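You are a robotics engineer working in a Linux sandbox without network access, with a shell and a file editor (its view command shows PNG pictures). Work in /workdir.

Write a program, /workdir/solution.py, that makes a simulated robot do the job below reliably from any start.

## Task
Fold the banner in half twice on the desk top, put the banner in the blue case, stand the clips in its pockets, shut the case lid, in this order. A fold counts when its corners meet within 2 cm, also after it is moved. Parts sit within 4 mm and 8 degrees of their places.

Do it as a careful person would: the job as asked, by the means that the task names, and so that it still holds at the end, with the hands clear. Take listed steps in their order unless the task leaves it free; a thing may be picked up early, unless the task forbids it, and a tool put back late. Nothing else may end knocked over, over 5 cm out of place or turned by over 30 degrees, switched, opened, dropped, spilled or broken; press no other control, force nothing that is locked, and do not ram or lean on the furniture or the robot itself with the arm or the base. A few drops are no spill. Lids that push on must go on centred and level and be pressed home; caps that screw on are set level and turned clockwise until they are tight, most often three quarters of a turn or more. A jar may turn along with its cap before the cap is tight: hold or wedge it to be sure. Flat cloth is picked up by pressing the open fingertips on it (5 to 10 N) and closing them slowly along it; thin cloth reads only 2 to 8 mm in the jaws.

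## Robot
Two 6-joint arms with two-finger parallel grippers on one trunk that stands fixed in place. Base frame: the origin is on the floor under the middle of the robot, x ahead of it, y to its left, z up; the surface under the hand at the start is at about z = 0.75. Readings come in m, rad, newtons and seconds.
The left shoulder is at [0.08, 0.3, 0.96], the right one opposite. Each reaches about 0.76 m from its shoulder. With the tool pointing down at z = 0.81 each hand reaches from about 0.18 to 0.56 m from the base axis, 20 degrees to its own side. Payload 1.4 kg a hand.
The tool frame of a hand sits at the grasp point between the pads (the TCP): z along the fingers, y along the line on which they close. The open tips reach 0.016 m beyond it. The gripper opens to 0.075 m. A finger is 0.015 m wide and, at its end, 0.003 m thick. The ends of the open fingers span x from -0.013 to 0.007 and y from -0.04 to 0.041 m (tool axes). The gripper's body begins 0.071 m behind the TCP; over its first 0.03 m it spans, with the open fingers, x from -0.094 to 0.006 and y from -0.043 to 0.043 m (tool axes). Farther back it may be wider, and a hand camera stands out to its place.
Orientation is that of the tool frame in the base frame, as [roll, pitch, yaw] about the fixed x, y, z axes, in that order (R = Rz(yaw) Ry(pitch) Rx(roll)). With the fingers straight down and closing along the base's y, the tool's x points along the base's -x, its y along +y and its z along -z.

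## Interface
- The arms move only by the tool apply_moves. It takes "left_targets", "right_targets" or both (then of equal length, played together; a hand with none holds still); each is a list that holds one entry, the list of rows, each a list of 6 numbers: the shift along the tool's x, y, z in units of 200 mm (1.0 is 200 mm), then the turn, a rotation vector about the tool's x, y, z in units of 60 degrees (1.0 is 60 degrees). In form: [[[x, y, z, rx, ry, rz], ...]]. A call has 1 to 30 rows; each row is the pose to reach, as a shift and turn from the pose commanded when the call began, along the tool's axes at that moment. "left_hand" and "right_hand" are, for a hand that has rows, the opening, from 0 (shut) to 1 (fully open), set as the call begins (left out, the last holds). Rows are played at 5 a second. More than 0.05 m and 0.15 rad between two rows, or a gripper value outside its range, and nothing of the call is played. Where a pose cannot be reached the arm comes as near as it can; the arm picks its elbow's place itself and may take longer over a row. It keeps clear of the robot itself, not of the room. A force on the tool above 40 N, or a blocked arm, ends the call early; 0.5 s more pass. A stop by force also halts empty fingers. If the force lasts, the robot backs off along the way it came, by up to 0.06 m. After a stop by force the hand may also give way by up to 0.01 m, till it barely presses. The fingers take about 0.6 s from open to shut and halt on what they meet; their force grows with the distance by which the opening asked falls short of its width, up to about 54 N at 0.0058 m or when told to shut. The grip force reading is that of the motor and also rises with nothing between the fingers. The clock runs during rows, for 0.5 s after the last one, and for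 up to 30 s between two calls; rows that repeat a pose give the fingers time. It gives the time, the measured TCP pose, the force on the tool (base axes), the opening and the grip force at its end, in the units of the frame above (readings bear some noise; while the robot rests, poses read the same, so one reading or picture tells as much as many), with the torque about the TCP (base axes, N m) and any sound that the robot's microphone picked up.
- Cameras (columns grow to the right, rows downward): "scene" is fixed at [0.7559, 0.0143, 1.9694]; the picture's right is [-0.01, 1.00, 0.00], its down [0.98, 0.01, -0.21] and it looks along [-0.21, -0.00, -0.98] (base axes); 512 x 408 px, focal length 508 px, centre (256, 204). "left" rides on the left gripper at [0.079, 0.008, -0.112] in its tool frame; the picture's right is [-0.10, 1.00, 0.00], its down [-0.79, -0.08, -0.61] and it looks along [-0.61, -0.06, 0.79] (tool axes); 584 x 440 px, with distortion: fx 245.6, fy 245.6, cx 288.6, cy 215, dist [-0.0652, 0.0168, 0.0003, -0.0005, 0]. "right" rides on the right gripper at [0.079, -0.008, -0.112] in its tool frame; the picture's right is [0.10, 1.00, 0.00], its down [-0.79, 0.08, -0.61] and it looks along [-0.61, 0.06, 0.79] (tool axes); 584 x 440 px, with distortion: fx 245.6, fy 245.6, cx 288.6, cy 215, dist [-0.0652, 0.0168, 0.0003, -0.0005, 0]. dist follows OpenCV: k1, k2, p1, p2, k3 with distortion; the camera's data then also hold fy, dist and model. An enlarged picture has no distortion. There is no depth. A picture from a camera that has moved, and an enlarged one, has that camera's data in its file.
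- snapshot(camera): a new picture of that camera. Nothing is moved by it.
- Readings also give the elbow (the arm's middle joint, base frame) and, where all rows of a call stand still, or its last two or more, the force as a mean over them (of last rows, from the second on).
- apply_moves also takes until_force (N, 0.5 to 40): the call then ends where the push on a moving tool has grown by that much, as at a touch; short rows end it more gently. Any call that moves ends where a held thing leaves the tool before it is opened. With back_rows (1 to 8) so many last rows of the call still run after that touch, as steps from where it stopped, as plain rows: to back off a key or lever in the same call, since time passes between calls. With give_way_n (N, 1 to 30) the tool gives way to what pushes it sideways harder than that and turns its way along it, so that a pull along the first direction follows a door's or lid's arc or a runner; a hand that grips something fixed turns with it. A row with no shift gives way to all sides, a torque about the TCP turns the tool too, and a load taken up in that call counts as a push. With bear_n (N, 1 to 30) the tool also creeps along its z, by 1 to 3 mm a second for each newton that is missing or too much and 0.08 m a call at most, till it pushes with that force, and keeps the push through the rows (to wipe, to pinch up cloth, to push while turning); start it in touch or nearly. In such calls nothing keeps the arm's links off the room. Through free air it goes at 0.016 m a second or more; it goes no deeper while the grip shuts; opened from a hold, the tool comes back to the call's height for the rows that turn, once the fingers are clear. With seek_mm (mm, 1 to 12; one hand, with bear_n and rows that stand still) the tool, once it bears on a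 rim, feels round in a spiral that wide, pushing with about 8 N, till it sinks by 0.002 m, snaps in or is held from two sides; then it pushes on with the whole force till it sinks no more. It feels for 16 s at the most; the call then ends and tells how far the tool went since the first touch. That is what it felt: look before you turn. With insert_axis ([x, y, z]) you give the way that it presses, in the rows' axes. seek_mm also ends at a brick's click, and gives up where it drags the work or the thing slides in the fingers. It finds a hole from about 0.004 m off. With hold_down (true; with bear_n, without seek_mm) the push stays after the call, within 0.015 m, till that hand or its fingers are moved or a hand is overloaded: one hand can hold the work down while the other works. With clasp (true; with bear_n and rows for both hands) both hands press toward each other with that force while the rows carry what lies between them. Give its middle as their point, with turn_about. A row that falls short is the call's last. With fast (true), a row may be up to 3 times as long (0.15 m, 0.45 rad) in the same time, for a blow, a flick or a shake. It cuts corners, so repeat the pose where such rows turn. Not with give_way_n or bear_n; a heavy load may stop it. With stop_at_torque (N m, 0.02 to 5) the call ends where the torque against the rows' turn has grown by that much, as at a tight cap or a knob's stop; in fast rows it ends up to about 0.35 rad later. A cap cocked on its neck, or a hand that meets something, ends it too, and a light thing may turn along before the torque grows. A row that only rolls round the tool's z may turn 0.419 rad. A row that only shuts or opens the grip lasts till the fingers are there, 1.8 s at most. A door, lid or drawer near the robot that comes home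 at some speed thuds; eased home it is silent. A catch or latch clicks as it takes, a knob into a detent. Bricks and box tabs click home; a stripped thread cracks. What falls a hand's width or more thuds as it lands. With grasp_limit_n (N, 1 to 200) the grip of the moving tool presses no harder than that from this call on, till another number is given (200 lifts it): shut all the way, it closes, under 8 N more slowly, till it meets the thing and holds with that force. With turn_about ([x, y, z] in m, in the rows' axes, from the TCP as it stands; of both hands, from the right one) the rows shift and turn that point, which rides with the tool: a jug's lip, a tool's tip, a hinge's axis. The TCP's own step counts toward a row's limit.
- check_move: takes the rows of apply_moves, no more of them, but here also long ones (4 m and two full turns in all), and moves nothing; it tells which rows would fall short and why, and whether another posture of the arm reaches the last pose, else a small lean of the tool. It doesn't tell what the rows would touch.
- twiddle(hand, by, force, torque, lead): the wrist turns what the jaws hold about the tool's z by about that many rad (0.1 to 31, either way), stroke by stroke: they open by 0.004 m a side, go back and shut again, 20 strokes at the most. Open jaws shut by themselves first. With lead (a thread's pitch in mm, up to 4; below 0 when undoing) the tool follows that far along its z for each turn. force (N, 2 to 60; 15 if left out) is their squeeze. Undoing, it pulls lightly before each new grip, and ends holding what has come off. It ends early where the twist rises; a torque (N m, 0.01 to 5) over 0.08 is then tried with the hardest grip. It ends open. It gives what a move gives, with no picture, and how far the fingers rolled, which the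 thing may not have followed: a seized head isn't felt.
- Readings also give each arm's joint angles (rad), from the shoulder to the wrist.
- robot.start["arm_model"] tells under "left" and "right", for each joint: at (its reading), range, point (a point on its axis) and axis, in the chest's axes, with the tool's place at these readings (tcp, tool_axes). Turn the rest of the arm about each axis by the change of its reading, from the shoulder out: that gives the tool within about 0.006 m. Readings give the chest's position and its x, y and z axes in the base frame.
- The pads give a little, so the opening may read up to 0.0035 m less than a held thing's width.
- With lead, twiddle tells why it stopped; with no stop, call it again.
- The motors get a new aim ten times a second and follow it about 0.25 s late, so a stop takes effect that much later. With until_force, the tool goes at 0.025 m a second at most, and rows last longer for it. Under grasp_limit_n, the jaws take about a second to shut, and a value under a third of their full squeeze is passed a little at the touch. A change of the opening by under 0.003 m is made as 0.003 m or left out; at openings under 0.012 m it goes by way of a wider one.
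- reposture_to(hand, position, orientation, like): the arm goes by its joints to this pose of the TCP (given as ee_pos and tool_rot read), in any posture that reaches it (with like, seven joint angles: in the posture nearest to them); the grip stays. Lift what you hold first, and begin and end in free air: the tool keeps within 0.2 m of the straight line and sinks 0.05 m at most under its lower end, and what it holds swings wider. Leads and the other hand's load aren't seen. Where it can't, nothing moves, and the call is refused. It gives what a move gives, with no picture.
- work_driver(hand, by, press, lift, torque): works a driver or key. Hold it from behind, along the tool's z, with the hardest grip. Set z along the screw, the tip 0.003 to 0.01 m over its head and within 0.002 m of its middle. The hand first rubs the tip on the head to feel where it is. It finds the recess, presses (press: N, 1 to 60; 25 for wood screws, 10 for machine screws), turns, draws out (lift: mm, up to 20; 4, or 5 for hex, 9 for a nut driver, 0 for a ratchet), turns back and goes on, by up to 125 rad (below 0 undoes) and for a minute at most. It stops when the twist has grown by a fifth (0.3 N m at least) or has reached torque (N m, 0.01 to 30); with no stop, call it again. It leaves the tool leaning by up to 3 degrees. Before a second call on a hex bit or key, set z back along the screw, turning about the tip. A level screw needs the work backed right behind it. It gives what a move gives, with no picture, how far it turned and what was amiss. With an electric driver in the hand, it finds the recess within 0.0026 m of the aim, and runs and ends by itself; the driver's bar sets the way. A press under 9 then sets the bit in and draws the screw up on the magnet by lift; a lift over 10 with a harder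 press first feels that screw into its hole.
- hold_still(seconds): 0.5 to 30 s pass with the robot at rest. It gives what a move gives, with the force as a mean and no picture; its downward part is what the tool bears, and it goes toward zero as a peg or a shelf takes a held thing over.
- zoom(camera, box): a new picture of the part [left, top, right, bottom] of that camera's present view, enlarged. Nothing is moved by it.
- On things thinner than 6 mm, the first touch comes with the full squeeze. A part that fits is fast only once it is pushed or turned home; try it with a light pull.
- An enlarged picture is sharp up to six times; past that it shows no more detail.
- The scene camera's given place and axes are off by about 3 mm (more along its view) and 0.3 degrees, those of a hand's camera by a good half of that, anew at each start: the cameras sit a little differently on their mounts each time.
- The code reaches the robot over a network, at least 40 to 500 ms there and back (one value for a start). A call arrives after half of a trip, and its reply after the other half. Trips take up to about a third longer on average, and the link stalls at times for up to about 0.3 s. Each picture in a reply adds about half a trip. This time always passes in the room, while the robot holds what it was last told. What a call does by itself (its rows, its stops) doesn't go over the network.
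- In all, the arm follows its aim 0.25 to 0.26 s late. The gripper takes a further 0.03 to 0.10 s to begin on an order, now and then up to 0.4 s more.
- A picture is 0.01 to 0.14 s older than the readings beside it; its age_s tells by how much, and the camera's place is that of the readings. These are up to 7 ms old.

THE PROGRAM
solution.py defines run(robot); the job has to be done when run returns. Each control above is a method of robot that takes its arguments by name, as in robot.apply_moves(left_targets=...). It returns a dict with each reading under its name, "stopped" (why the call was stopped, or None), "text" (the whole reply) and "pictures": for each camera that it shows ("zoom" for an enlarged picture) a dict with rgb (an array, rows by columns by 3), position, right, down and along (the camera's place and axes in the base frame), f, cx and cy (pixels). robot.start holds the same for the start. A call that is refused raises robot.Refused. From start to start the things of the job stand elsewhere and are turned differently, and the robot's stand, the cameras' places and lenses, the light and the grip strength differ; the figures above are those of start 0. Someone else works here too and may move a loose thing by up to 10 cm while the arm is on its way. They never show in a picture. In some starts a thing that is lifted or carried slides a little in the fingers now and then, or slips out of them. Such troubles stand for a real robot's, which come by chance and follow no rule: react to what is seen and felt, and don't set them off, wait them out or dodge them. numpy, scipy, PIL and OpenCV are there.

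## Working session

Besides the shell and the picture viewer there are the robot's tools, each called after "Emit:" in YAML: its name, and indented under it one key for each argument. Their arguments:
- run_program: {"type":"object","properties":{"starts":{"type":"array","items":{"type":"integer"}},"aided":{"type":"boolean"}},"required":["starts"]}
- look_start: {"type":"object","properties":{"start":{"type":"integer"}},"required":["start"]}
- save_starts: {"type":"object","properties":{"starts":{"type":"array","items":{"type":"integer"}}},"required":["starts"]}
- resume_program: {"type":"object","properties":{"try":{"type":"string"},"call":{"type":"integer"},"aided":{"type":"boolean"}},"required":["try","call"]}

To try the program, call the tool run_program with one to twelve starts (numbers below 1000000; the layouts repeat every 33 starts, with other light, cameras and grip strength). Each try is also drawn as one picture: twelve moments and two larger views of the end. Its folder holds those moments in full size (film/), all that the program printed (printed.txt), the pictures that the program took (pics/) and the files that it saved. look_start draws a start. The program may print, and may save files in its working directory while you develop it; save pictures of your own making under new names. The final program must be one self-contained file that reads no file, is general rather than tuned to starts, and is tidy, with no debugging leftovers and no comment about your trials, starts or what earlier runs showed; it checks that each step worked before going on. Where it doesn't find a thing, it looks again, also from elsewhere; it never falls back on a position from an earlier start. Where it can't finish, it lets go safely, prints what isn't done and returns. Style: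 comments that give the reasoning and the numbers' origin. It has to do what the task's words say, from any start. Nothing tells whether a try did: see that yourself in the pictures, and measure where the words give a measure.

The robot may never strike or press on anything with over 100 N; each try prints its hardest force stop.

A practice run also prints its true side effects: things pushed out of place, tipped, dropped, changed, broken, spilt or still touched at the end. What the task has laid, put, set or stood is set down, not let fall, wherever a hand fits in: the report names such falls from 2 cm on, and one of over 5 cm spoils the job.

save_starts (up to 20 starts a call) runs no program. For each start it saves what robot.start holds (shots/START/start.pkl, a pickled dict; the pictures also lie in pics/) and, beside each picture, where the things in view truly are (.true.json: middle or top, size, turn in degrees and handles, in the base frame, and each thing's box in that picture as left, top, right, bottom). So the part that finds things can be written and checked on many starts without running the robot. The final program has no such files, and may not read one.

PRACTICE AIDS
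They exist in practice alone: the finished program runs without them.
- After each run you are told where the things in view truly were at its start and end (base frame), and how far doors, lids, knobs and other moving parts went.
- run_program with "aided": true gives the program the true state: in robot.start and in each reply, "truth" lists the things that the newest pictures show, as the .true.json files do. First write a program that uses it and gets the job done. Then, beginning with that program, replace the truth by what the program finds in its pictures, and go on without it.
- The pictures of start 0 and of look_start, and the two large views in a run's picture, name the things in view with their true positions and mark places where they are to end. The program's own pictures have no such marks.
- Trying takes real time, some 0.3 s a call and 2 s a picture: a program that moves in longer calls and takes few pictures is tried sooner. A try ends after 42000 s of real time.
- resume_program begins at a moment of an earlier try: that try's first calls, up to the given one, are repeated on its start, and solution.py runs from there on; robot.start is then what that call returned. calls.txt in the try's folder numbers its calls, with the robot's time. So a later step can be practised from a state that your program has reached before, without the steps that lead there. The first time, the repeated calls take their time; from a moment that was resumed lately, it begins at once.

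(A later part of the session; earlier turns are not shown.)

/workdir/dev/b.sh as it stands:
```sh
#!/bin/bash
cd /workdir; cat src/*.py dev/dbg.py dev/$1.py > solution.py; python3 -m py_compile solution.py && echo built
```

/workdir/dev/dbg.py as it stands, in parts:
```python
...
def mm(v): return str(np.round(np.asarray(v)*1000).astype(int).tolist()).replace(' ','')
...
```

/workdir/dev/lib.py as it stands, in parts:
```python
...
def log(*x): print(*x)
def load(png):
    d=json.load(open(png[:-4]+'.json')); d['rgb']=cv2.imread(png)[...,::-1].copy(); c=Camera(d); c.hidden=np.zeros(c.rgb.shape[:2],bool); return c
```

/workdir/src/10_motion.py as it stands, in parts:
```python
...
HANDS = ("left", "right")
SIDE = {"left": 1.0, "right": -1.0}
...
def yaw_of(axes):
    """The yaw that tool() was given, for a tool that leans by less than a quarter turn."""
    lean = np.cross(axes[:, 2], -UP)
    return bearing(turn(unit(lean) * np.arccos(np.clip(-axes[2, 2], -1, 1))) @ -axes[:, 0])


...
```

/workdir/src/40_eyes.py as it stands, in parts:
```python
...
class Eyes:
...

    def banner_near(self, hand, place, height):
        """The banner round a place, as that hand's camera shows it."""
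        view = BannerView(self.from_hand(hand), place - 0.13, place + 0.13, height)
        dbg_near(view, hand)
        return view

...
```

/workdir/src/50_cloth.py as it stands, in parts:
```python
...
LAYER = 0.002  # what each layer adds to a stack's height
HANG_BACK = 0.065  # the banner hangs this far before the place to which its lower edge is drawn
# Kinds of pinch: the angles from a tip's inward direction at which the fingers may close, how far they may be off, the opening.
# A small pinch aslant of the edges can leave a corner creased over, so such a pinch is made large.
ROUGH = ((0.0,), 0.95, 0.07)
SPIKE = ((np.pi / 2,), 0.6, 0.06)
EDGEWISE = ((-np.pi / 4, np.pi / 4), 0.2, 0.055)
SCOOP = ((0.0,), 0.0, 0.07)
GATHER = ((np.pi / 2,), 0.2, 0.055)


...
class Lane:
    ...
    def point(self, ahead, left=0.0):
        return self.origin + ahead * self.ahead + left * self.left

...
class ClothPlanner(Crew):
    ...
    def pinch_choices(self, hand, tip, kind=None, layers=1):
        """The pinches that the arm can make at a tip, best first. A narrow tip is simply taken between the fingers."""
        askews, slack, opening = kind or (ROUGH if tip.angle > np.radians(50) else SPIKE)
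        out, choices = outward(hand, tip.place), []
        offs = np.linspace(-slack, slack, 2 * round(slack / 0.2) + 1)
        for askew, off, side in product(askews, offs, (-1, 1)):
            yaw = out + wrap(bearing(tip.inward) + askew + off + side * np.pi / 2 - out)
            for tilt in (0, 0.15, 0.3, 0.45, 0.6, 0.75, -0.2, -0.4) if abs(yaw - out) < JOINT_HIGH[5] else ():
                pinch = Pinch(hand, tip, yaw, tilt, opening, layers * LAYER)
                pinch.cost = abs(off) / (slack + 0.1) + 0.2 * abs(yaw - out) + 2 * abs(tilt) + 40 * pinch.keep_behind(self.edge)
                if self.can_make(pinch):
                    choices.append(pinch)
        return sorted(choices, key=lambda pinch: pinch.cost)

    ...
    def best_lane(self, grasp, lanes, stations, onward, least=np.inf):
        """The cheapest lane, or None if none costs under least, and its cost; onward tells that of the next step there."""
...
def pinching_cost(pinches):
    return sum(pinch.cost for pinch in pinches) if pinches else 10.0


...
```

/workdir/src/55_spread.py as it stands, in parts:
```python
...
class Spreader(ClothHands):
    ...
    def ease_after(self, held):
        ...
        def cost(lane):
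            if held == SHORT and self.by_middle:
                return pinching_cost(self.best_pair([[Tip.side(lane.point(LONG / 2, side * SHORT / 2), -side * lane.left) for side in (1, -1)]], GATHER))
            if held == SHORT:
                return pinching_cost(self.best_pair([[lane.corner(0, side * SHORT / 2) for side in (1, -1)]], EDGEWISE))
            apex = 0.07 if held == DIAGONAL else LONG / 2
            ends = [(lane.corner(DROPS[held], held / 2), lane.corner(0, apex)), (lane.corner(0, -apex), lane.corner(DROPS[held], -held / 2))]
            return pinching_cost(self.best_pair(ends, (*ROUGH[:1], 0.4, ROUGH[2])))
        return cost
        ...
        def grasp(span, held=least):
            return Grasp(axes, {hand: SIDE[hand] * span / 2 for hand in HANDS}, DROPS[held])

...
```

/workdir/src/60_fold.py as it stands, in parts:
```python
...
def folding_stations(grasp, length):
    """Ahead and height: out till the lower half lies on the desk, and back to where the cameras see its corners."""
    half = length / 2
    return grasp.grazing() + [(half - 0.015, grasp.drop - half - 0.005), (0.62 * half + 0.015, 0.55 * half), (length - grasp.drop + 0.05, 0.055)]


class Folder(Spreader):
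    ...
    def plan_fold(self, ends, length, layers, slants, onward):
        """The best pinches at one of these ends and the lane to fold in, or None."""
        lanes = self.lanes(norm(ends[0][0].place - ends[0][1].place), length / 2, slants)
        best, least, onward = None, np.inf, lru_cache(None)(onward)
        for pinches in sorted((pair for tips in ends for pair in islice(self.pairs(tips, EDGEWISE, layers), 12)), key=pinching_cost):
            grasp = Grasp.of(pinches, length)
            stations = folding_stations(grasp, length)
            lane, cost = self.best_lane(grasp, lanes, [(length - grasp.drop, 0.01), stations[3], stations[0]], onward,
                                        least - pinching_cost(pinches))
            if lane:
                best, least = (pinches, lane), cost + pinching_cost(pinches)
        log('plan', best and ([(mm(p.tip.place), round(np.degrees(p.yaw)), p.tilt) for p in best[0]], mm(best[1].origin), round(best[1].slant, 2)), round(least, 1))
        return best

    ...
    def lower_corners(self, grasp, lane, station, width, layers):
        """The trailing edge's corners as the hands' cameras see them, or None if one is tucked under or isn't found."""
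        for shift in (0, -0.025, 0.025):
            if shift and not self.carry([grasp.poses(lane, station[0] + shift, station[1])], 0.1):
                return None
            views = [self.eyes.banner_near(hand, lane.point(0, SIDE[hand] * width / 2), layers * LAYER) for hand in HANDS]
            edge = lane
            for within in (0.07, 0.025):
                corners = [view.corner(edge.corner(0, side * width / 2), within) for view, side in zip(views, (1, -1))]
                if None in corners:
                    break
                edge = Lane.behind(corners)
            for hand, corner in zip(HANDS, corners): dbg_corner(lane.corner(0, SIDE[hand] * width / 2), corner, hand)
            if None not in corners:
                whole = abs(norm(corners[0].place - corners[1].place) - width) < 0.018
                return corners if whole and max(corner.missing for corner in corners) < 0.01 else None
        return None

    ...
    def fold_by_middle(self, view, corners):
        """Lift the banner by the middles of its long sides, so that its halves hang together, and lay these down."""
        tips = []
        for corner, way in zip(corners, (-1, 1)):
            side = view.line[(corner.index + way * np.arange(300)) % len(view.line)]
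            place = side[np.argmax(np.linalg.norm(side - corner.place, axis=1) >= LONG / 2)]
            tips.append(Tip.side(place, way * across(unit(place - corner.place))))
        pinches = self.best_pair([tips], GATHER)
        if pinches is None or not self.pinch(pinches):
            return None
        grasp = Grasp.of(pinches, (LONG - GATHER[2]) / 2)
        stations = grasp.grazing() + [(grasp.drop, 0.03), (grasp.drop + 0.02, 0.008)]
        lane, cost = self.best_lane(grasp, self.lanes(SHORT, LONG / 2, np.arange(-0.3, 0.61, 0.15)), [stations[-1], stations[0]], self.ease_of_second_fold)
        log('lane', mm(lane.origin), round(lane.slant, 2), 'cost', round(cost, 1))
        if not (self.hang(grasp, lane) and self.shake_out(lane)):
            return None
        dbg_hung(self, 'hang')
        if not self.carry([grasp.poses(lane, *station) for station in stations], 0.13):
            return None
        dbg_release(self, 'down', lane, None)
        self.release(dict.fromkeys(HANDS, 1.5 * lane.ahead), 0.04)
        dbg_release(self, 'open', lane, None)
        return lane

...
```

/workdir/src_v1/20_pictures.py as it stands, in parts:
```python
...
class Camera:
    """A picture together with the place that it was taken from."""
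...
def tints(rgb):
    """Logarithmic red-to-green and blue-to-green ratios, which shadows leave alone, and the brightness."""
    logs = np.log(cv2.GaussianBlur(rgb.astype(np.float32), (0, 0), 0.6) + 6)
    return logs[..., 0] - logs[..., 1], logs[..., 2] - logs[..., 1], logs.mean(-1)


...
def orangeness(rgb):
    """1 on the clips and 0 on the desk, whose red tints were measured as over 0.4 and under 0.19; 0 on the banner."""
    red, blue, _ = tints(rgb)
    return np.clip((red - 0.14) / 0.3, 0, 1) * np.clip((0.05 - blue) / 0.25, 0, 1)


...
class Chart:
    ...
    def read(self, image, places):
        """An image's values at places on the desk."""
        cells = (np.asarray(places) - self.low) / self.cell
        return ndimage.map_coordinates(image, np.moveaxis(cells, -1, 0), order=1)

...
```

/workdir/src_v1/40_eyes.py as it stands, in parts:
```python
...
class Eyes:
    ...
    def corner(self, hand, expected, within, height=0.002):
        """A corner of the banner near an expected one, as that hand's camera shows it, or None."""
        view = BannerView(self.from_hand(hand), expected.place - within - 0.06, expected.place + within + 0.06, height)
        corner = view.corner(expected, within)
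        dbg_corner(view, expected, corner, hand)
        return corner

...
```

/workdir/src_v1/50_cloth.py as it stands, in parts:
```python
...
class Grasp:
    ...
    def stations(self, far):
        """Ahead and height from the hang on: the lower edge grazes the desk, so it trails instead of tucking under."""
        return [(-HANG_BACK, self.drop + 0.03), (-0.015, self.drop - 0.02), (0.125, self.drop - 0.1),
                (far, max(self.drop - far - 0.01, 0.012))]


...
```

View /workdir/v/a.png

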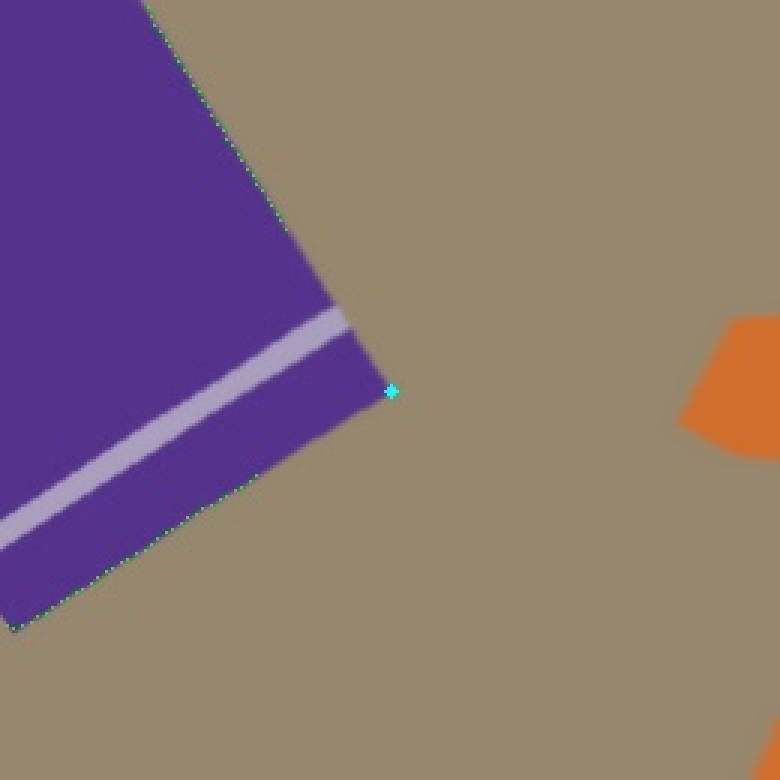

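```bash
cd /workdir && python3 - <<'E'
s=open('src/60_fold.py').read()
s=s.replace('''            stations = folding_stations(grasp, length)
            lane, cost = self.best_lane(grasp, lanes, [(length - grasp.drop, 0.01), stations[3], stations[0]], onward,
                                        least - pinching_cost(pinches))
            if lane:
                best, least = (pinches, lane), cost + pinching_cost(pinches)
''','''            stations = folding_stations(grasp, length)
            # A hand that faces back along the lane has its gripper between its camera and the lower corner.
            own = pinching_cost(pinches) + sum(abs(yaw_of(axes)) > 2 for axes in grasp.axes.values())**2
            lane, cost = self.best_lane(grasp, lanes, [(length - grasp.drop, 0.01), stations[3], stations[0]], onward, least - own)
            if lane:
                best, least = (pinches, lane), cost + own
''')
s=s.replace('''            views = [self.eyes.banner_near(hand, lane.point(0, SIDE[hand] * width / 2), layers * LAYER) for hand in HANDS]
            edge = lane
            for within in (0.07, 0.025):
                corners = [view.corner(edge.corner(0, side * width / 2), within) for view, side in zip(views, (1, -1))]
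''','''            views = [self.eyes.banner_near(hand, lane.origin, layers * LAYER, width / 2 + 0.12) for hand in HANDS]
            edge = lane
            for within in (0.07, 0.025):
                # Best is a hand's own picture, in which the errors of its arm drop out.
                sightings = [[view.corner(edge.corner(0, side * width / 2), within) for view in views[::side]] for side in (1, -1)]
                corners = [own or other for own, other in sightings]
''')
open('src/60_fold.py','w').write(s)
s=open('src/40_eyes.py').read()
s=s.replace("def banner_near(self, hand, place, height):","def banner_near(self, hand, place, height, reach=0.13):").replace("place - 0.13, place + 0.13, height)","place - reach, place + reach, height)")
open('src/40_eyes.py','w').write(s)
E
dev/b.sh e17; for n in 22 13; do (CLOTH=1 timeout 500 python3 dev/mock.py $n 2>&1 | cut -c1-160 | grep -E "MOCK s|Trace|Error|RESULT|plan|TIGHT|line |None" > /tmp/m$n.txt &) ; done; sleep 90; cat /tmp/m22.txt /tmp/m13.txt
```

```text
built
[23.1|4] ROUND diagonal None
[73.9|5] MOCK stage 2 lane [40,448] 0.0
[110.1|7] MOCK stage 3 lane [70,408] 0.0
[114.2|18] plan ([('[378,343]', 0, 0), ('[380,42]', 90, 0)], '[380,133]', np.float64(0.0)) 2.9
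[128.8|18] MOCK stage 4 lane [70,348] 0.0
[148.3|31] plan ([('[580,283]', -90, 0.6), ('[379,284]', 79, 0.75)], '[449,189]', np.float64(-0.75)) 6.0
[163.7|32] MOCK stage 5 lane [139,404] -0.75
[203.3|38]   tips [('[[161,501,234]]', None, 51, 0.0), ('[[518,-253,19]]', None, -1, 0.32)]
[209.3|40] STOW RESULT True
[23.3|4] ROUND diagonal None
[74.5|5] MOCK stage 2 lane [40,448] 0.0
[105.7|7] ROUND diagonal None
[132.8|8] ROUND diagonal None
[159.9|10] ROUND diagonal None
[187.0|11] ROUND diagonal None
[214.1|12] ROUND diagonal None
```

```bash
cd /workdir && sed -n '10,32p' /tmp/mock/13/log.txt | cut -c1-200
```

```text
[23.3|4]   ban  [[380,355,0],[440,365,0],[510,415,0],[590,385,0]] 0 -750 [61,86,85,212]
[23.3|4] ROUND diagonal None
[32.4|4] pinch l [383,354] ang 26 yaw -3 tilt 0.0 askew 90  press 0,-0,-18 shut 0,-0,-18 up -0,1,23 gap 0.002
[40.0|4]    single corners-left [[0,-42,-52],[6,-30,-52],[4,-12,-52],[-4,-12,-52]]
[43.3|5]   ban  [[359,34,0],[419,154,0],[399,334,0],[319,334,0]] 0 -750 [134,181,80,303]
[53.6|5] pinch r [358,34] ang 55 yaw 30 tilt 0.0 askew 33  press 0,-0,-17 shut 35,0,-19 up 34,1,22 gap 0.002
[61.7|5] taut 444 held 0.5 lags [2,2,2,2,3,28]
[61.7|5] lane [300,333] 0.0 cost 4.6
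[67.1|5]    shaken corners-left [[0,-42,-32],[6,-30,-32],[4,-12,-32],[-4,-12,-32]]
[74.5|5] MOCK stage 2 lane [40,448] 0.0
[78.6|6]   ban  [[540,83,0],[540,583,0],[300,403,0],[350,333,0]] 0 -750 [500,300,86,314]
[78.6|6] edges [('[541,580]', '[301,404]', '298'), ('[301,262]', '[541,85]', '299')]
[78.6|6] ROUND diagonal 0.5
[88.5|6] pinch l [541,85] ang 48 yaw -60 tilt 0.3 askew 90  press 0,-0,-17 shut 0,-0,-17 up -1,1,22 gap 0.002
[95.9|7]    single corners-left [[19,1,-52],[19,51,-52],[-5,33,-52],[0,26,-52]]
[99.2|7]   ban  [[540,83,0],[540,583,0],[300,403,0],[350,333,0]] 0 -750 [500,300,86,314]
[105.7|7]   ban  [[540,83,0],[540,583,0],[300,403,0],[350,333,0]] 0 -750 [500,300,86,314]
[105.7|7] ROUND diagonal None
[115.6|7] pinch l [541,85] ang 48 yaw -60 tilt 0.3 askew 90  press 0,-0,-17 shut 0,-0,-17 up -1,1,22 gap 0.002
[123.0|8]    single corners-left [[19,1,-52],[19,51,-52],[-5,33,-52],[0,26,-52]]
[126.3|8]   ban  [[540,83,0],[540,583,0],[300,403,0],[350,333,0]] 0 -750 [500,300,86,314]
[132.8|8]   ban  [[540,83,0],[540,583,0],[300,403,0],[350,333,0]] 0 -750 [500,300,86,314]
[132.8|8] ROUND diagonal None
```

```bash
cd /workdir && python3 - <<'E'
s=open('src/50_cloth.py').read()
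s=s.replace('''# Kinds of pinch: the angles from a tip's inward direction at which the fingers may close, how far they may be off, the opening.
# A small pinch aslant of the edges can leave a corner creased over, so such a pinch is made large.
ROUGH = ((0.0,), 0.95, 0.07)
SPIKE = ((np.pi / 2,), 0.6, 0.06)
EDGEWISE = ((-np.pi / 4, np.pi / 4), 0.2, 0.055)
SCOOP = ((0.0,), 0.0, 0.07)
GATHER = ((np.pi / 2,), 0.2, 0.055)
''','''# Kinds of pinch: the angles from a tip's inward direction at which the fingers best close, how far off they may be, what a
# radian of that costs, and the opening. A small pinch aslant of the edges can leave a corner creased over, so it is made large.
ROUGH = ((0.0,), 1.4, 1.0, 0.07)
SPIKE = ((np.pi / 2,), 1.4, 1.5, 0.06)
EDGEWISE = ((-np.pi / 4, np.pi / 4), 0.2, 3.3, 0.055)
SCOOP = ((0.0,), 0.0, 0.0, 0.07)
GATHER = ((np.pi / 2,), 0.2, 3.3, 0.055)
''')
s=s.replace("askews, slack, opening = kind or","askews, slack, price, opening = kind or")
s=s.replace("pinch.cost = abs(off) / (slack + 0.1) + 0.2","pinch.cost = price * abs(off) + 0.2")
open('src/50_cloth.py','w').write(s)
s=open('src/55_spread.py').read()
s=s.replace("(*ROUGH[:1], 0.4, ROUGH[2])","(ROUGH[0], 0.4, *ROUGH[2:])")
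open('src/55_spread.py','w').write(s)
s=open('src/60_fold.py').read()
s=s.replace("GATHER[2]","GATHER[3]")
open('src/60_fold.py','w').write(s)
E
dev/b.sh e17; for n in 13 16; do (CLOTH=1 timeout 500 python3 dev/mock.py $n 2>&1 | cut -c1-160 | grep -E "MOCK s|Trace|Error|RESULT|plan|TIGHT|line |None|pinch" > /tmp/m$n.txt &) ; done; sleep 90; cat /tmp/m13.txt /tmp/m16.txt
```

```text
built
[23.3|4] ROUND diagonal None
[32.4|4] pinch l [383,354] ang 26 yaw -3 tilt 0.0 askew 90  press 0,-0,-18 shut 0,-0,-18 up -0,1,23 gap 0.002
[53.6|5] pinch r [358,34] ang 55 yaw 32 tilt 0.0 askew 34  press 0,-0,-17 shut 35,0,-19 up 34,1,22 gap 0.002
[74.5|6] MOCK stage 2 lane [40,448] 0.0
[89.7|6] pinch l [301,262] ang 94 yaw -80 tilt 0.0 askew 0  press 0,-0,-19 shut 32,1,-20 up 33,0,23 gap 0.002
[89.7|7] pinch r [541,85] ang 48 yaw -2 tilt 0.6 askew 33  press -0,-0,-16 shut 30,0,-18 up 29,1,21 gap 0.002
[111.7|8] MOCK stage 3 lane [70,438] 0.0
[116.2|19] plan ([('[330,474]', 0, 0), ('[330,173]', 90, 0.45)], '[374,375]', np.float64(-0.3)) 4.5
[127.3|20] pinch l [330,473] ang 90 yaw -0 tilt 0.0 askew 45  press -0,0,-18 shut 28,-2,-21 up 28,-1,23 gap 0.002
[127.3|20] pinch r [330,173] ang 90 yaw 90 tilt 0.5 askew 45  press 0,0,-17 shut 26,0,-18 up 26,-1,22 gap 0.002
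[131.2|20] MOCK stage 4 lane [114,490] -0.3
[151.3|27] plan ([('[330,232]', -17, 0.3), ('[522,171]', 61, 0.75)], '[330,214]', np.float64(0.0)) 4.1
[163.0|28] pinch l [330,233] ang 90 yaw -17 tilt 0.3 askew 45  press 0,-0,-18 shut 28,0,-19 up 28,2,23 gap 0.002
[163.0|28] pinch r [520,171] ang 90 yaw 61 tilt 0.8 askew 34  press -0,-1,-17 shut 28,1,-22 up 28,1,21 gap 0.002
[167.5|29] MOCK stage 5 lane [70,329] 0.0
[174.1|30]   corner r exp [330,113] got None
[197.5|32] pinch r [405,113] ang 180 yaw 0 tilt 0.3 askew 0  press 0,-0,-17 shut 34,-0,-20 up 34,0,22 gap 0.002
[208.6|34]   tips [('[[160,500,232]]', None, 51, 0.01), ('[[468,-152,19]]', None, -2, 0.32)]
[214.6|36] STOW RESULT True
[22.3|4] ROUND diagonal None
[32.6|4] pinch l [382,-45] ang 28 yaw -5 tilt 0.1 askew 90  press -0,-0,-17 shut -0,-0,-17 up 1,1,22 gap 0.002
[52.4|5] pinch r [360,-255] ang 54 yaw -1 tilt 0.0 askew 0  press 0,-0,-18 shut 34,3,-19 up 35,2,23 gap 0.002
[73.5|5] MOCK stage 2 lane [40,448] 0.0
[86.5|6] pinch l [539,182] ang 57 yaw -28 tilt 0.1 askew 0  press -0,0,-17 shut 35,-0,-19 up 35,-1,22 gap 0.002
[86.5|6] pinch r [301,3] ang 91 yaw 79 tilt 0.0 askew 0  press 0,0,-18 shut 33,-2,-20 up 34,-1,22 gap 0.002
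[108.5|8] MOCK stage 3 lane [70,498] 0.0
[122.5|8] pinch l [530,134] ang 180 yaw -90 tilt 0.0 askew 90  press 0,-0,-17 shut 0,-0,-17 up -1,1,22 gap 0.002
[122.5|8] pinch r [529,-169] ang 180 yaw 90 tilt 0.0 askew 90  press 0,0,-17 shut 0,0,-17 up -1,-1,22 gap 0.002
[126.2|16] MOCK stage 4 lane [92,556] -0.15
[134.4|16]   tips [('[[191,133,9]]', None, -90, 0.04), ('[[192,-134,9]]', None, 90, 0.0)]
[141.8|18] plan ([('[330,-107]', -9, 0.6), ('[527,-138]', -9, 0.15)], '[330,-187]', np.float64(0.0)) 1.8
[152.9|19] pinch l [328,-107] ang 90 yaw -9 tilt 0.6 askew 45  press -0,-0,-17 shut 28,1,-21 up 28,1,22 gap 0.002
[152.9|19] pinch r [528,-137] ang 90 yaw -9 tilt 0.1 askew 45  press 0,-0,-17 shut 27,1,-19 up 27,1,22 gap 0.002
[157.4|19] MOCK stage 5 lane [70,328] 0.0
[182.8|21] pinch r [405,-287] ang 180 yaw 0 tilt 0.0 askew 0  press -0,-0,-18 shut 35,-0,-18 up 35,2,23 gap 0.002
[192.3|24]   tips [('[[161,501,234]]', None, 51, 0.0), ('[[467,-554,19]]', None, -1, 0.32)]
[197.9|25] STOW RESULT True
```

```bash
cd /workdir && grep -n -A42 "^def trial" dev/e15.py | cut -c1-220; cat src/27_models.py src/35_clipview.py
```

```text
10:def trial(s,seat,pocket,yaw,v):
11-    arms=s.arms; P=VARS[v]
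12-    above=s.case.point([POCKET_X,pocket,seat[2]+0.034]),tool(s.case.yaw+yaw)
13-    arms.go('right',raised(above,.008),above,speed=.1,wait=1)
14-    view=s.view_pocket(pocket,seat)
15-    if view is None: log('no view'); return seat,False
16-    way=np.array([1.0,-np.sign(pocket)]); lean=np.array(P['lean'])*way; entry=-np.array(P['entry'])*way/1000
17-    c=.0125*P['lean'][0]+.02*P['lean'][1]; d1=(.02625-P['entry'][0]/1000)*P['lean'][0]; d2=(.04125-P['entry'][1]/1000)*P['lean'][1]
18-    top=.011+c; press=P['press']/1000; over=P['over']/1000*way
19-    arms.go('right',view.pose(yaw,entry,top+.012,lean),view.pose(yaw,entry,top+.005,lean),speed=.04,wait=1)
20-    view=s.view_pocket(pocket,view.seat)
21-    if view is None: log('no view'); return seat,False
22-    t0=truth_off(s,pocket)
23-    lag=arms.aim['right'][0]-arms.pose('right')[0]
24-    steps=[(entry,top-min(d1,d2)-press,lean),([over[0],entry[1]],top-max(d1,d2)-press,lean),(over*[.7,1],top-max(d1,d2)-press-.002,lean),(.0012*way,c-press,lean),(0*way,-press,0*lean)]
25-    tr=[]
26-    for shift,h,l in steps:
27-        p,R=view.pose(yaw,shift,h,l)
28-        arms.go('right',(p+lag,R),speed=.025)
29-        q,R=arms.pose('right'); f=(q+R@view.seat[:3]-view.floor)@view.axes
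30-        tr.append(mm(f*[*way,1])+'F%.0f'%arms.state['right_force'][2])
31-    v2=s.view_pocket(pocket,view.seat); t1=truth_off(s,pocket)
32-    ok=t1[0][2]<.003
33-    log('TRIAL v',v,'p',pocket,'OK' if ok else 'FAIL','lag',mm(lag),'seen',mm(view.off*[*way,1]),' '.join(tr),'end seen',v2 and mm(v2.off),'true',mm(t1[0]),t1[1],'case',mm(t1[2]-t0[2]),'seat',v2 and np.degrees(v2.seat
34-    return (v2 or view).seat,ok
35-def motion(robot,a,e,n):
36-    s=ClothHands(a,e)
37-    D={16:[((551,163),-13,.1),((319,-3),87,0)],1:[((554,374),19,0),((360,262),75,.6)],5:[((630,191),3,.4),((430,155),35,.7)],22:[((476,140),-79,.2),((597,9),22,.6)]}[n]
38-    goals={h:(at(np.array(p)/1000,.058),tool(np.radians(y),t)) for h,(p,y,t) in zip(HANDS,D)}
39-    rows={h:s.route(h,g,.12,.5) for h,g in goals.items()}
40-    m=max(map(len,rows.values())); log('gaps',[round(1000*between_arms({h:r[min(i,len(r)-1)] for h,r in rows.items()})) for i in range(m)],'trunk',[round(1000*min(off_trunk(h,p) for p in r)) for h,r in rows.items()],'
41-    s.travel(goals,{h:.04 for h in HANDS},.12,wait=1); show(a,'at')
42-    log('FULL',a.state['text'][:1200])
43-    s.park(); show(a,'parked')
44-    t=a.state['time']
45-    for h in HANDS:
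46-        p,R=a.sent[h]
47-        try: a.state=robot.reposture_to(hand=h,position=p.tolist(),orientation=Rotation.from_matrix(R).as_euler('xyz').tolist())
48-        except robot.Refused as x: log('refused',x)
49-    show(a,'reposture')
50-    a.follow({h:[raised(PARKED[h],-.03),PARKED[h]] for h in HANDS}); show(a,'after')
51-def main(robot):
52-    CAP[0]=260
# ---------------------------------------------------------------------------------------------
# The case and the clips
# ---------------------------------------------------------------------------------------------

# The case's own frame lies on the desk under its middle, with x toward the hinge.
# The sizes were measured by fitting these boxes to pictures from many sides.
CASE_HALF, CASE_INSIDE, CASE_RIM, CASE_FLOOR = 0.1277, 0.125, 0.044, 0.004
FRAME_TOP, DIVIDER_X = 0.015, (-0.0675, -0.0625)
POCKET_X, POCKET_YS, POCKET_HALF = -0.0962, (-0.09, -0.03, 0.03, 0.09), (0.0137, 0.0212)
HINGE = np.array([0.131, 0.0, 0.046])
LID_OPEN, LID_LENGTH = np.radians(105), 0.258
TAB_END, TAB_HALF = 0.28, 0.03
CLIP_HALF, CLIP_HEIGHT, CLIP_WALL = (0.02, 0.0125), 0.03, 0.004


def case_body():
    """Floor, divider, walls, rounded corners and the grey frame. The pockets' edges show at the frame's top."""
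    outer, inner, end, foot = CASE_HALF, CASE_INSIDE, 0.122, 0.004
    boxes = [([-inner, -inner, 0.003], [inner, inner, CASE_FLOOR], 1),
             ([DIVIDER_X[0], -inner, foot], [DIVIDER_X[1], inner, FRAME_TOP + 0.002], 1)]
    for near, far in ((-outer, -inner), (inner, outer)):
        boxes += [([near, -end, foot], [far, end, CASE_RIM], 1), ([-end, near, foot], [end, far, CASE_RIM], 1)]
    for x, y in product((-0.124, 0.124), repeat=2):
        boxes.append(([x - 0.0022, y - 0.0022, foot], [x + 0.0022, y + 0.0022, CASE_RIM], 1))
    front, back = POCKET_X - POCKET_HALF[0], POCKET_X + POCKET_HALF[0]
    for near, far in ((-inner, front), (back, DIVIDER_X[0])):
        boxes.append(([near, -inner, CASE_FLOOR], [far, inner, FRAME_TOP], 0))
    cuts = [-inner] + [y + side * POCKET_HALF[1] for y in POCKET_YS for side in (-1, 1)] + [inner]
    boxes += [([front, cuts[k], CASE_FLOOR], [back, cuts[k + 1], FRAME_TOP], k % 2) for k in range(len(cuts) - 1)]
    return Solid.of(boxes, 0.007)


CASE_BODY = case_body()
# The lid as it lies when shut, seen from the hinge.
CASE_LID = Solid.of([([-LID_LENGTH, -0.1272, -0.002], [-0.001, 0.1272, 0.002], 1)], 0.007)


class Case:
    """Where the case stands and how far its lid is open."""

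    def __init__(self, x, y, yaw, lid=LID_OPEN):
        self.place, self.yaw, self.lid = np.array([x, y]), yaw, lid

    def point(self, local):
        return at(self.place, 0) + np.asarray(local) @ yawed(self.yaw).T

    def local(self, points):
        return (np.asarray(points) - at(self.place, 0)) @ yawed(self.yaw)

    def solid(self):
        return (CASE_BODY + CASE_LID.placed(HINGE, turn([0, self.lid, 0]))).placed(at(self.place, 0), yawed(self.yaw))

    def on_lid(self, radius, y=0.0, above=0.0):
        """The point of the lid this far from the hinge."""
        return self.point(HINGE + turn([0, self.lid, 0]) @ [-radius, y, above])

    def clearance(self, hand, pose, walls=True):
        """How far the arm stays from the lid, and from the case's body."""
        middles, radii = arm_spheres(hand, pose)
        local = self.local(middles)
        from_hinge = (local - HINGE) @ turn([0, self.lid, 0])
        beyond = [np.abs(from_hinge + [TAB_END / 2, 0, 0]) - [TAB_END / 2, CASE_HALF, 0.004]]
        if walls:
            beyond.append(np.abs(local) - [CASE_HALF, CASE_HALF, CASE_RIM])
        return float((np.linalg.norm(np.maximum(beyond, 0), axis=-1) - radii).min())


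# A clip is a channel that is open upward and at its ends; its frame lies under its middle, x along it.
CLIP = Solid.of([([-CLIP_HALF[0], near, 0], [CLIP_HALF[0], far, top], 1) for near, far, top in (
    (-CLIP_HALF[1], CLIP_WALL - CLIP_HALF[1], CLIP_HEIGHT), (CLIP_HALF[1] - CLIP_WALL, CLIP_HALF[1], CLIP_HEIGHT),
    (CLIP_WALL - CLIP_HALF[1], CLIP_HALF[1] - CLIP_WALL, CLIP_WALL))], 0.003)
# ---------------------------------------------------------------------------------------------
# Seeing the clips
# ---------------------------------------------------------------------------------------------


class Clip:
    """Where a clip stands on the desk; its yaw is that of its length, and counts up to half a turn."""

    def __init__(self, x, y, yaw, foot=0.0):
        self.place, self.yaw, self.foot = np.array([x, y]), yaw, foot
        self.match = 1.0  # the share of its outline that a picture bore out

    def solid(self):
        return CLIP.placed(at(self.place, self.foot), yawed(self.yaw))

    def corners(self):
        half = np.array([*CLIP_HALF, CLIP_HEIGHT])
        return at(self.place, self.foot) + box_corners(half * [-1, -1, 0], half) @ yawed(self.yaw).T


def orange_patches(camera):
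    """The orange patches that are about as large as a clip on the desk would show there, as (place, mask)."""
    orange = ((orangeness(camera.rgb) > 0.5) & ~camera.hidden).astype(np.uint8)
    count, labels, stats, middles = cv2.connectedComponentsWithStats(cv2.morphologyEx(orange, cv2.MORPH_CLOSE, disc(1)))
    patches = []
    for label in range(1, count):
        place = camera.on_plane(middles[label][None], CLIP_HEIGHT / 2)[0]
        expected = cv2.contourArea(cv2.convexHull(camera.pixels(Clip(*place, 0).corners()).astype(np.float32)))
        if 0.3 * expected < stats[label, cv2.CC_STAT_AREA] < 2.5 * expected:
            patches.append((place, labels == label))
    return patches


def fit_clip(camera, place, mask, foot=0.0, foot_doubt=0.001):
    """The clip that shows as this patch."""
    def overlap(yaw):
        drawn = np.zeros(mask.shape, np.uint8)
        fill_hull(drawn, camera.pixels(Clip(*place, yaw).corners()))
        return (mask & (drawn > 0)).sum() / (mask | (drawn > 0)).sum()

    yaw = max(np.arange(0, np.pi, np.pi / 12), key=overlap)
    size = np.sqrt(mask.sum())
    numbers, _, match = fit_edges(lambda v: (Clip(*v).solid(), camera), [*place, yaw, foot], [0.01, 0.01, 0.3, foot_doubt],
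                                  orangeness(camera.rgb), (max(3, size / 6), max(3, size / 12), 3), camera.hidden)
    clip = Clip(*numbers)
    clip.match = match
    return clip
```

```bash
cd /workdir && ls runs | grep -E "^02[0-3]" | tr '\n' ' '; for r in runs/021_*; do echo $r $(grep -E "lid at tab" $r/log.txt | head -1 | cut -c1-150); done; ls runs/021_start0/pics | tail -22 | tr '\n' ' '
```

```text
020_start0 020_start1 020_start10 020_start13 020_start16 020_start2 020_start22 020_start24 020_start3 020_start4 020_start5 020_start6 021_start0 021_start1 021_start10 021_start13 021_start15 021_start16 021_start2 021_start20 021_start22 021_start24 021_start4 021_start5 022_start0 022_start1 022_start2 022_start3 023_start16 023_start17 023_start4 023_start5 runs/021_start0 [141.9|499] lid at tab shift [1,-3,4] err [2,-1,16] gap 0.075 [6.6, 0.2, 2.4] [('case lid', 105.0, [0.602, -0.315, 0.924]), ('blue case', None, [0.435
runs/021_start1 [202.4|681] lid at tab shift [0,-1,3] err [4,-11,-2] gap 0.075 [-0.8, -1.0, 0.4] [('case lid', 99.3, [0.589, -0.315, 0.927]), ('blue case', None, [0.4
runs/021_start10 [199.1|700] lid at tab shift [2,-2,5] err [0,-3,24] gap 0.075 [-6.6, 0.1, -3.4] [('case lid', 105.0, [0.651, -0.265, 0.924]), ('blue case', None, [0.4
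runs/021_start13 [203.8|743] lid at tab shift [0,-4,3] err [2,0,3] gap 0.0751 [-2.4, -0.5, -0.4] [('case lid', 105.0, [0.601, -0.115, 0.924]), ('blue case', None, [0.4
runs/021_start15 [52.9|183] lid at tab shift [3,4,3] err [3,1,2] gap 0.075 [3.3, 1.5, 0.5] [('case lid', 105.0, [0.601, -0.165, 0.924]), ('blue case', None, [0.435, -0
runs/021_start16 [191.6|672] lid at tab shift [0,0,0] err [0,0,0] gap 0.075 [5.6, -3.5, 0.9] [('case lid', 105.0, [0.608, -0.515, 0.923]), ('blue case', None, [0.436,
runs/021_start2 [200.0|712] lid at tab shift [-1,-6,2] err [-4,0,-1] gap 0.0749 [-1.9, 1.0, 1.8] [('case lid', 105.0, [0.556, -0.266, 0.924]), ('blue case', None, [0.
runs/021_start20 [194.5|728] lid at tab shift [-2,3,2] err [3,0,-2] gap 0.075 [7.4, 1.4, 4.2] [('case lid', 105.0, [0.602, -0.215, 0.924]), ('blue case', None, [0.435,
runs/021_start22 [192.2|649] lid at tab shift [1,-2,2] err [0,1,-1] gap 0.0749 [-6.6, -0.1, -2.4] [('case lid', 105.0, [0.651, -0.215, 0.924]), ('blue case', None, [0.
runs/021_start24 [203.7|723] lid at tab shift [0,0,0] err [2,0,8] gap 0.0749 [-1.5, 0.4, 3.2] [('case lid', 105.0, [0.555, -0.165, 0.924]), ('blue case', None, [0.386,
runs/021_start4 [203.5|724] lid at tab shift [1,1,3] err [1,-1,-1] gap 0.0751 [-6.2, 1.0, -2.3] [('case lid', 105.0, [0.651, -0.465, 0.924]), ('blue case', None, [0.4
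runs/021_start5 [203.1|695] lid at tab shift [0,-4,5] err [-3,1,-4] gap 0.0751 [7.7, -3.2, 3.8] [('case lid', 104.0, [0.649, -0.465, 0.925]), ('blue case', None, [0.4
085_right.json 085_right.png 089_right.json 089_right.png 091_right.json 091_right.png 098_right.json 098_right.png 102_zoom.json 102_zoom.png 103_zoom.json 103_zoom.png 106_right.json 106_right.png 110_right.json 110_right.png 116_right.json 116_right.png 120_zoom.json 120_zoom.png 127_zoom.json 127_zoom.png 
```

```bash
cd /workdir && python3 - <<'E'
import glob,json,cv2,numpy as np,os
ims=[]
for r in sorted(glob.glob('runs/021_*')):
    fs=[f for f in sorted(glob.glob(r+'/pics/*_right.json'),key=lambda f:int(os.path.basename(f).split('_')[0])) if json.load(open(f))['position'][2]>1.0 and json.load(open(f))['position'][0]>.33]
    fs=[f for f in fs if int(os.path.basename(f).split('_')[0])>18][:2]
    print(r,[os.path.basename(f) for f in fs])
    if r.split('start')[1] in('0','1','10','13'):
        for f in fs: ims.append(cv2.resize(cv2.imread(f[:-4]+'png'),(438,330)))
cv2.imwrite('v/a.png',np.vstack([np.hstack(ims[k:k+4]) for k in (0,4)]))
E
```

```text
runs/021_start0 ['106_right.json', '110_right.json']
runs/021_start1 ['170_right.json', '175_right.json']
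runs/021_start10 ['137_right.json', '142_right.json']
runs/021_start13 ['151_right.json', '155_right.json']
runs/021_start15 ['041_right.json', '045_right.json']
runs/021_start16 ['156_right.json', '160_right.json']
runs/021_start2 ['142_right.json', '147_right.json']
runs/021_start20 ['159_right.json', '163_right.json']
runs/021_start22 ['154_right.json', '157_right.json']
runs/021_start24 ['170_right.json', '175_right.json']
runs/021_start4 ['172_right.json', '176_right.json']
runs/021_start5 ['144_right.json', '148_right.json']
```

View /workdir/v/a.png

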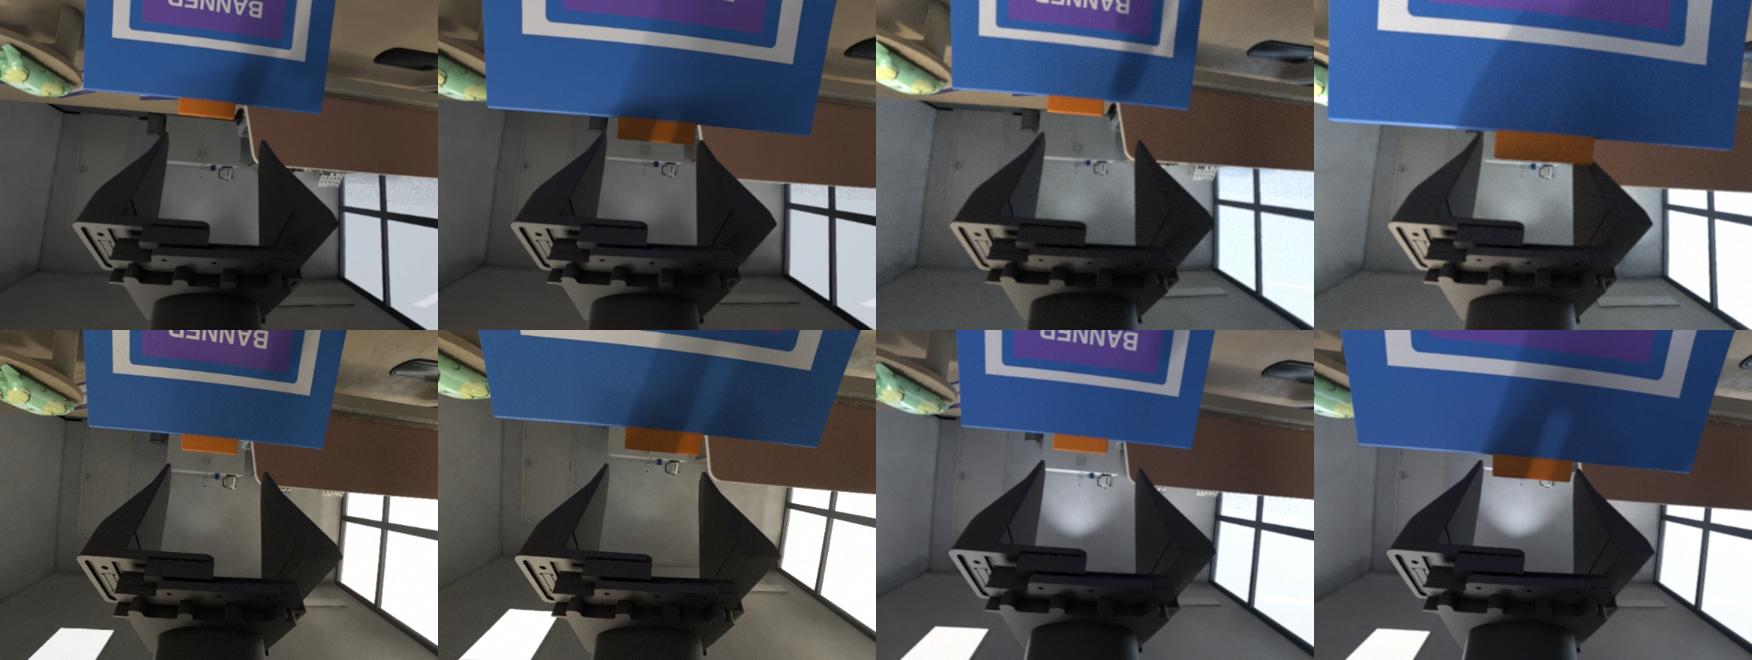

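```bash
cd /workdir && cat dev/lib.py | head -30; cat > dev/t9.py <<'E'
exec(open('/workdir/dev/lib.py').read())
import glob,os
st=pickle.load(open('shots/0/start.pkl','rb'))
p=st['pictures']['right']; o=np.array(st['right_ee_pos']); R=Rotation.from_euler('xyz',st['right_tool_rot']).as_matrix()
mo=R.T@(np.array(p['position'])-o); ma=R.T@np.array([p[k] for k in('right','down','along')]).T
for r in sorted(glob.glob('runs/021_*')):
    fs=[f for f in sorted(glob.glob(r+'/pics/*_right.json'),key=lambda f:int(os.path.basename(f).split('_')[0])) if json.load(open(f))['position'][2]>1.0 and json.load(open(f))['position'][0]>.33]
    fs=[f for f in fs if int(os.path.basename(f).split('_')[0])>18][:2]; out=[]
    for f in fs:
        d=json.load(open(f)); d['rgb']=cv2.imread(f[:-4]+'png')[...,::-1]; c=Camera(d)
        Rt=c.axes@ma.T; ot=c.position-Rt@mo
        m=(orangeness(c.rgb)>.6).astype(np.uint8); m[:,:180]=0; m[:,400:]=0; m[260:]=0
        red,blue,_=tints(c.rgb); m&=red>.55
        n,lab,stats,_=cv2.connectedComponentsWithStats(m); k=1+stats[1:,4].argmax(); px=np.argwhere(lab==k)[:,::-1].astype(float)
        rays=c.rays(px)@Rt; nrm=Rt.T@np.array([np.sin(np.radians(105)),0,np.cos(np.radians(105))])
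        def w(dist):
            P=mo+rays*(dist/(rays@nrm))[:,None]; return P
        P=w(.1); wd=np.percentile(P[:,1],99.5)-np.percentile(P[:,1],.5); P=w(.1*.06/wd)
        up=Rt.T@np.array([-np.cos(np.radians(105)),0,np.sin(np.radians(105))])
        e=P[P@up>np.percentile(P@up,90)].mean(0)
        out.append(f"y {1000*np.mean(np.percentile(P[:,1],[.5,99.5])):.1f} end {mm(e[[0,2]])} h {1000*np.ptp(P@up):.0f} tool {mm(ot)}")
    L=open(r+'/log.txt').read(); import re
    print(r[9:],out,re.findall(r'lid down.*?gap (\S+)',L)[:1],re.findall(r'lid at tab shift (\S+ err \S+)',L)[:1])
E
python3 dev/t9.py
```

```text
import glob,json,pickle,os,sys
exec(''.join(open(f).read() for f in sorted(glob.glob('/workdir/src/*.py')))+open('/workdir/dev/dbg.py').read())
np.set_printoptions(precision=4,suppress=True,linewidth=200)
def log(*x): print(*x)
def load(png):
    d=json.load(open(png[:-4]+'.json')); d['rgb']=cv2.imread(png)[...,::-1].copy(); c=Camera(d); c.hidden=np.zeros(c.rgb.shape[:2],bool); return c
start0 ['y -11.0 end [-7,85] h 17 tool [589,-307,1112]', 'y 31.1 end [-115,212] h 40 tool [636,-316,1075]'] ['0.0598'] ['[1,-3,4] err [2,-1,16]']
start1 ['y -19.1 end [-6,89] h 15 tool [585,-302,1112]', 'y 60.4 end [-746,1322] h 14 tool [639,-328,1057]'] ['0.0'] ['[0,-1,3] err [4,-11,-2]']
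start10 ['y -6.9 end [-14,84] h 16 tool [624,-260,1110]', 'y 25.7 end [-15,93] h 24 tool [681,-271,1096]'] ['0.0'] ['[2,-2,5] err [0,-3,24]']
start13 ['y -13.0 end [-18,94] h 15 tool [573,-107,1097]', 'y 31.0 end [-117,188] h 36 tool [636,-119,1063]'] ['0.0598'] ['[0,-4,3] err [2,0,3]']
start15 ['y 25.2 end [-194,421] h 21 tool [579,-168,1086]', 'y 62.2 end [-325,429] h 44 tool [639,-169,1050]'] ['0.0151'] ['[3,4,3] err [3,1,2]']
start16 ['y 0.3 end [-30,67] h 18 tool [579,-527,1129]', 'y -79.3 end [-53,254] h 28 tool [605,-521,984]'] ['0.0'] ['[0,0,0] err [0,0,0]']Traceback (most recent call last):
  File "/workdir/dev/t9.py", line 14, in <module>
    n,lab,stats,_=cv2.connectedComponentsWithStats(m); k=1+stats[1:,4].argmax(); px=np.argwhere(lab==k)[:,::-1].astype(float)
                                                           ~~~~~~~~~~~~~~~~~~^^
ValueError: attempt to get argmax of an empty sequence
```

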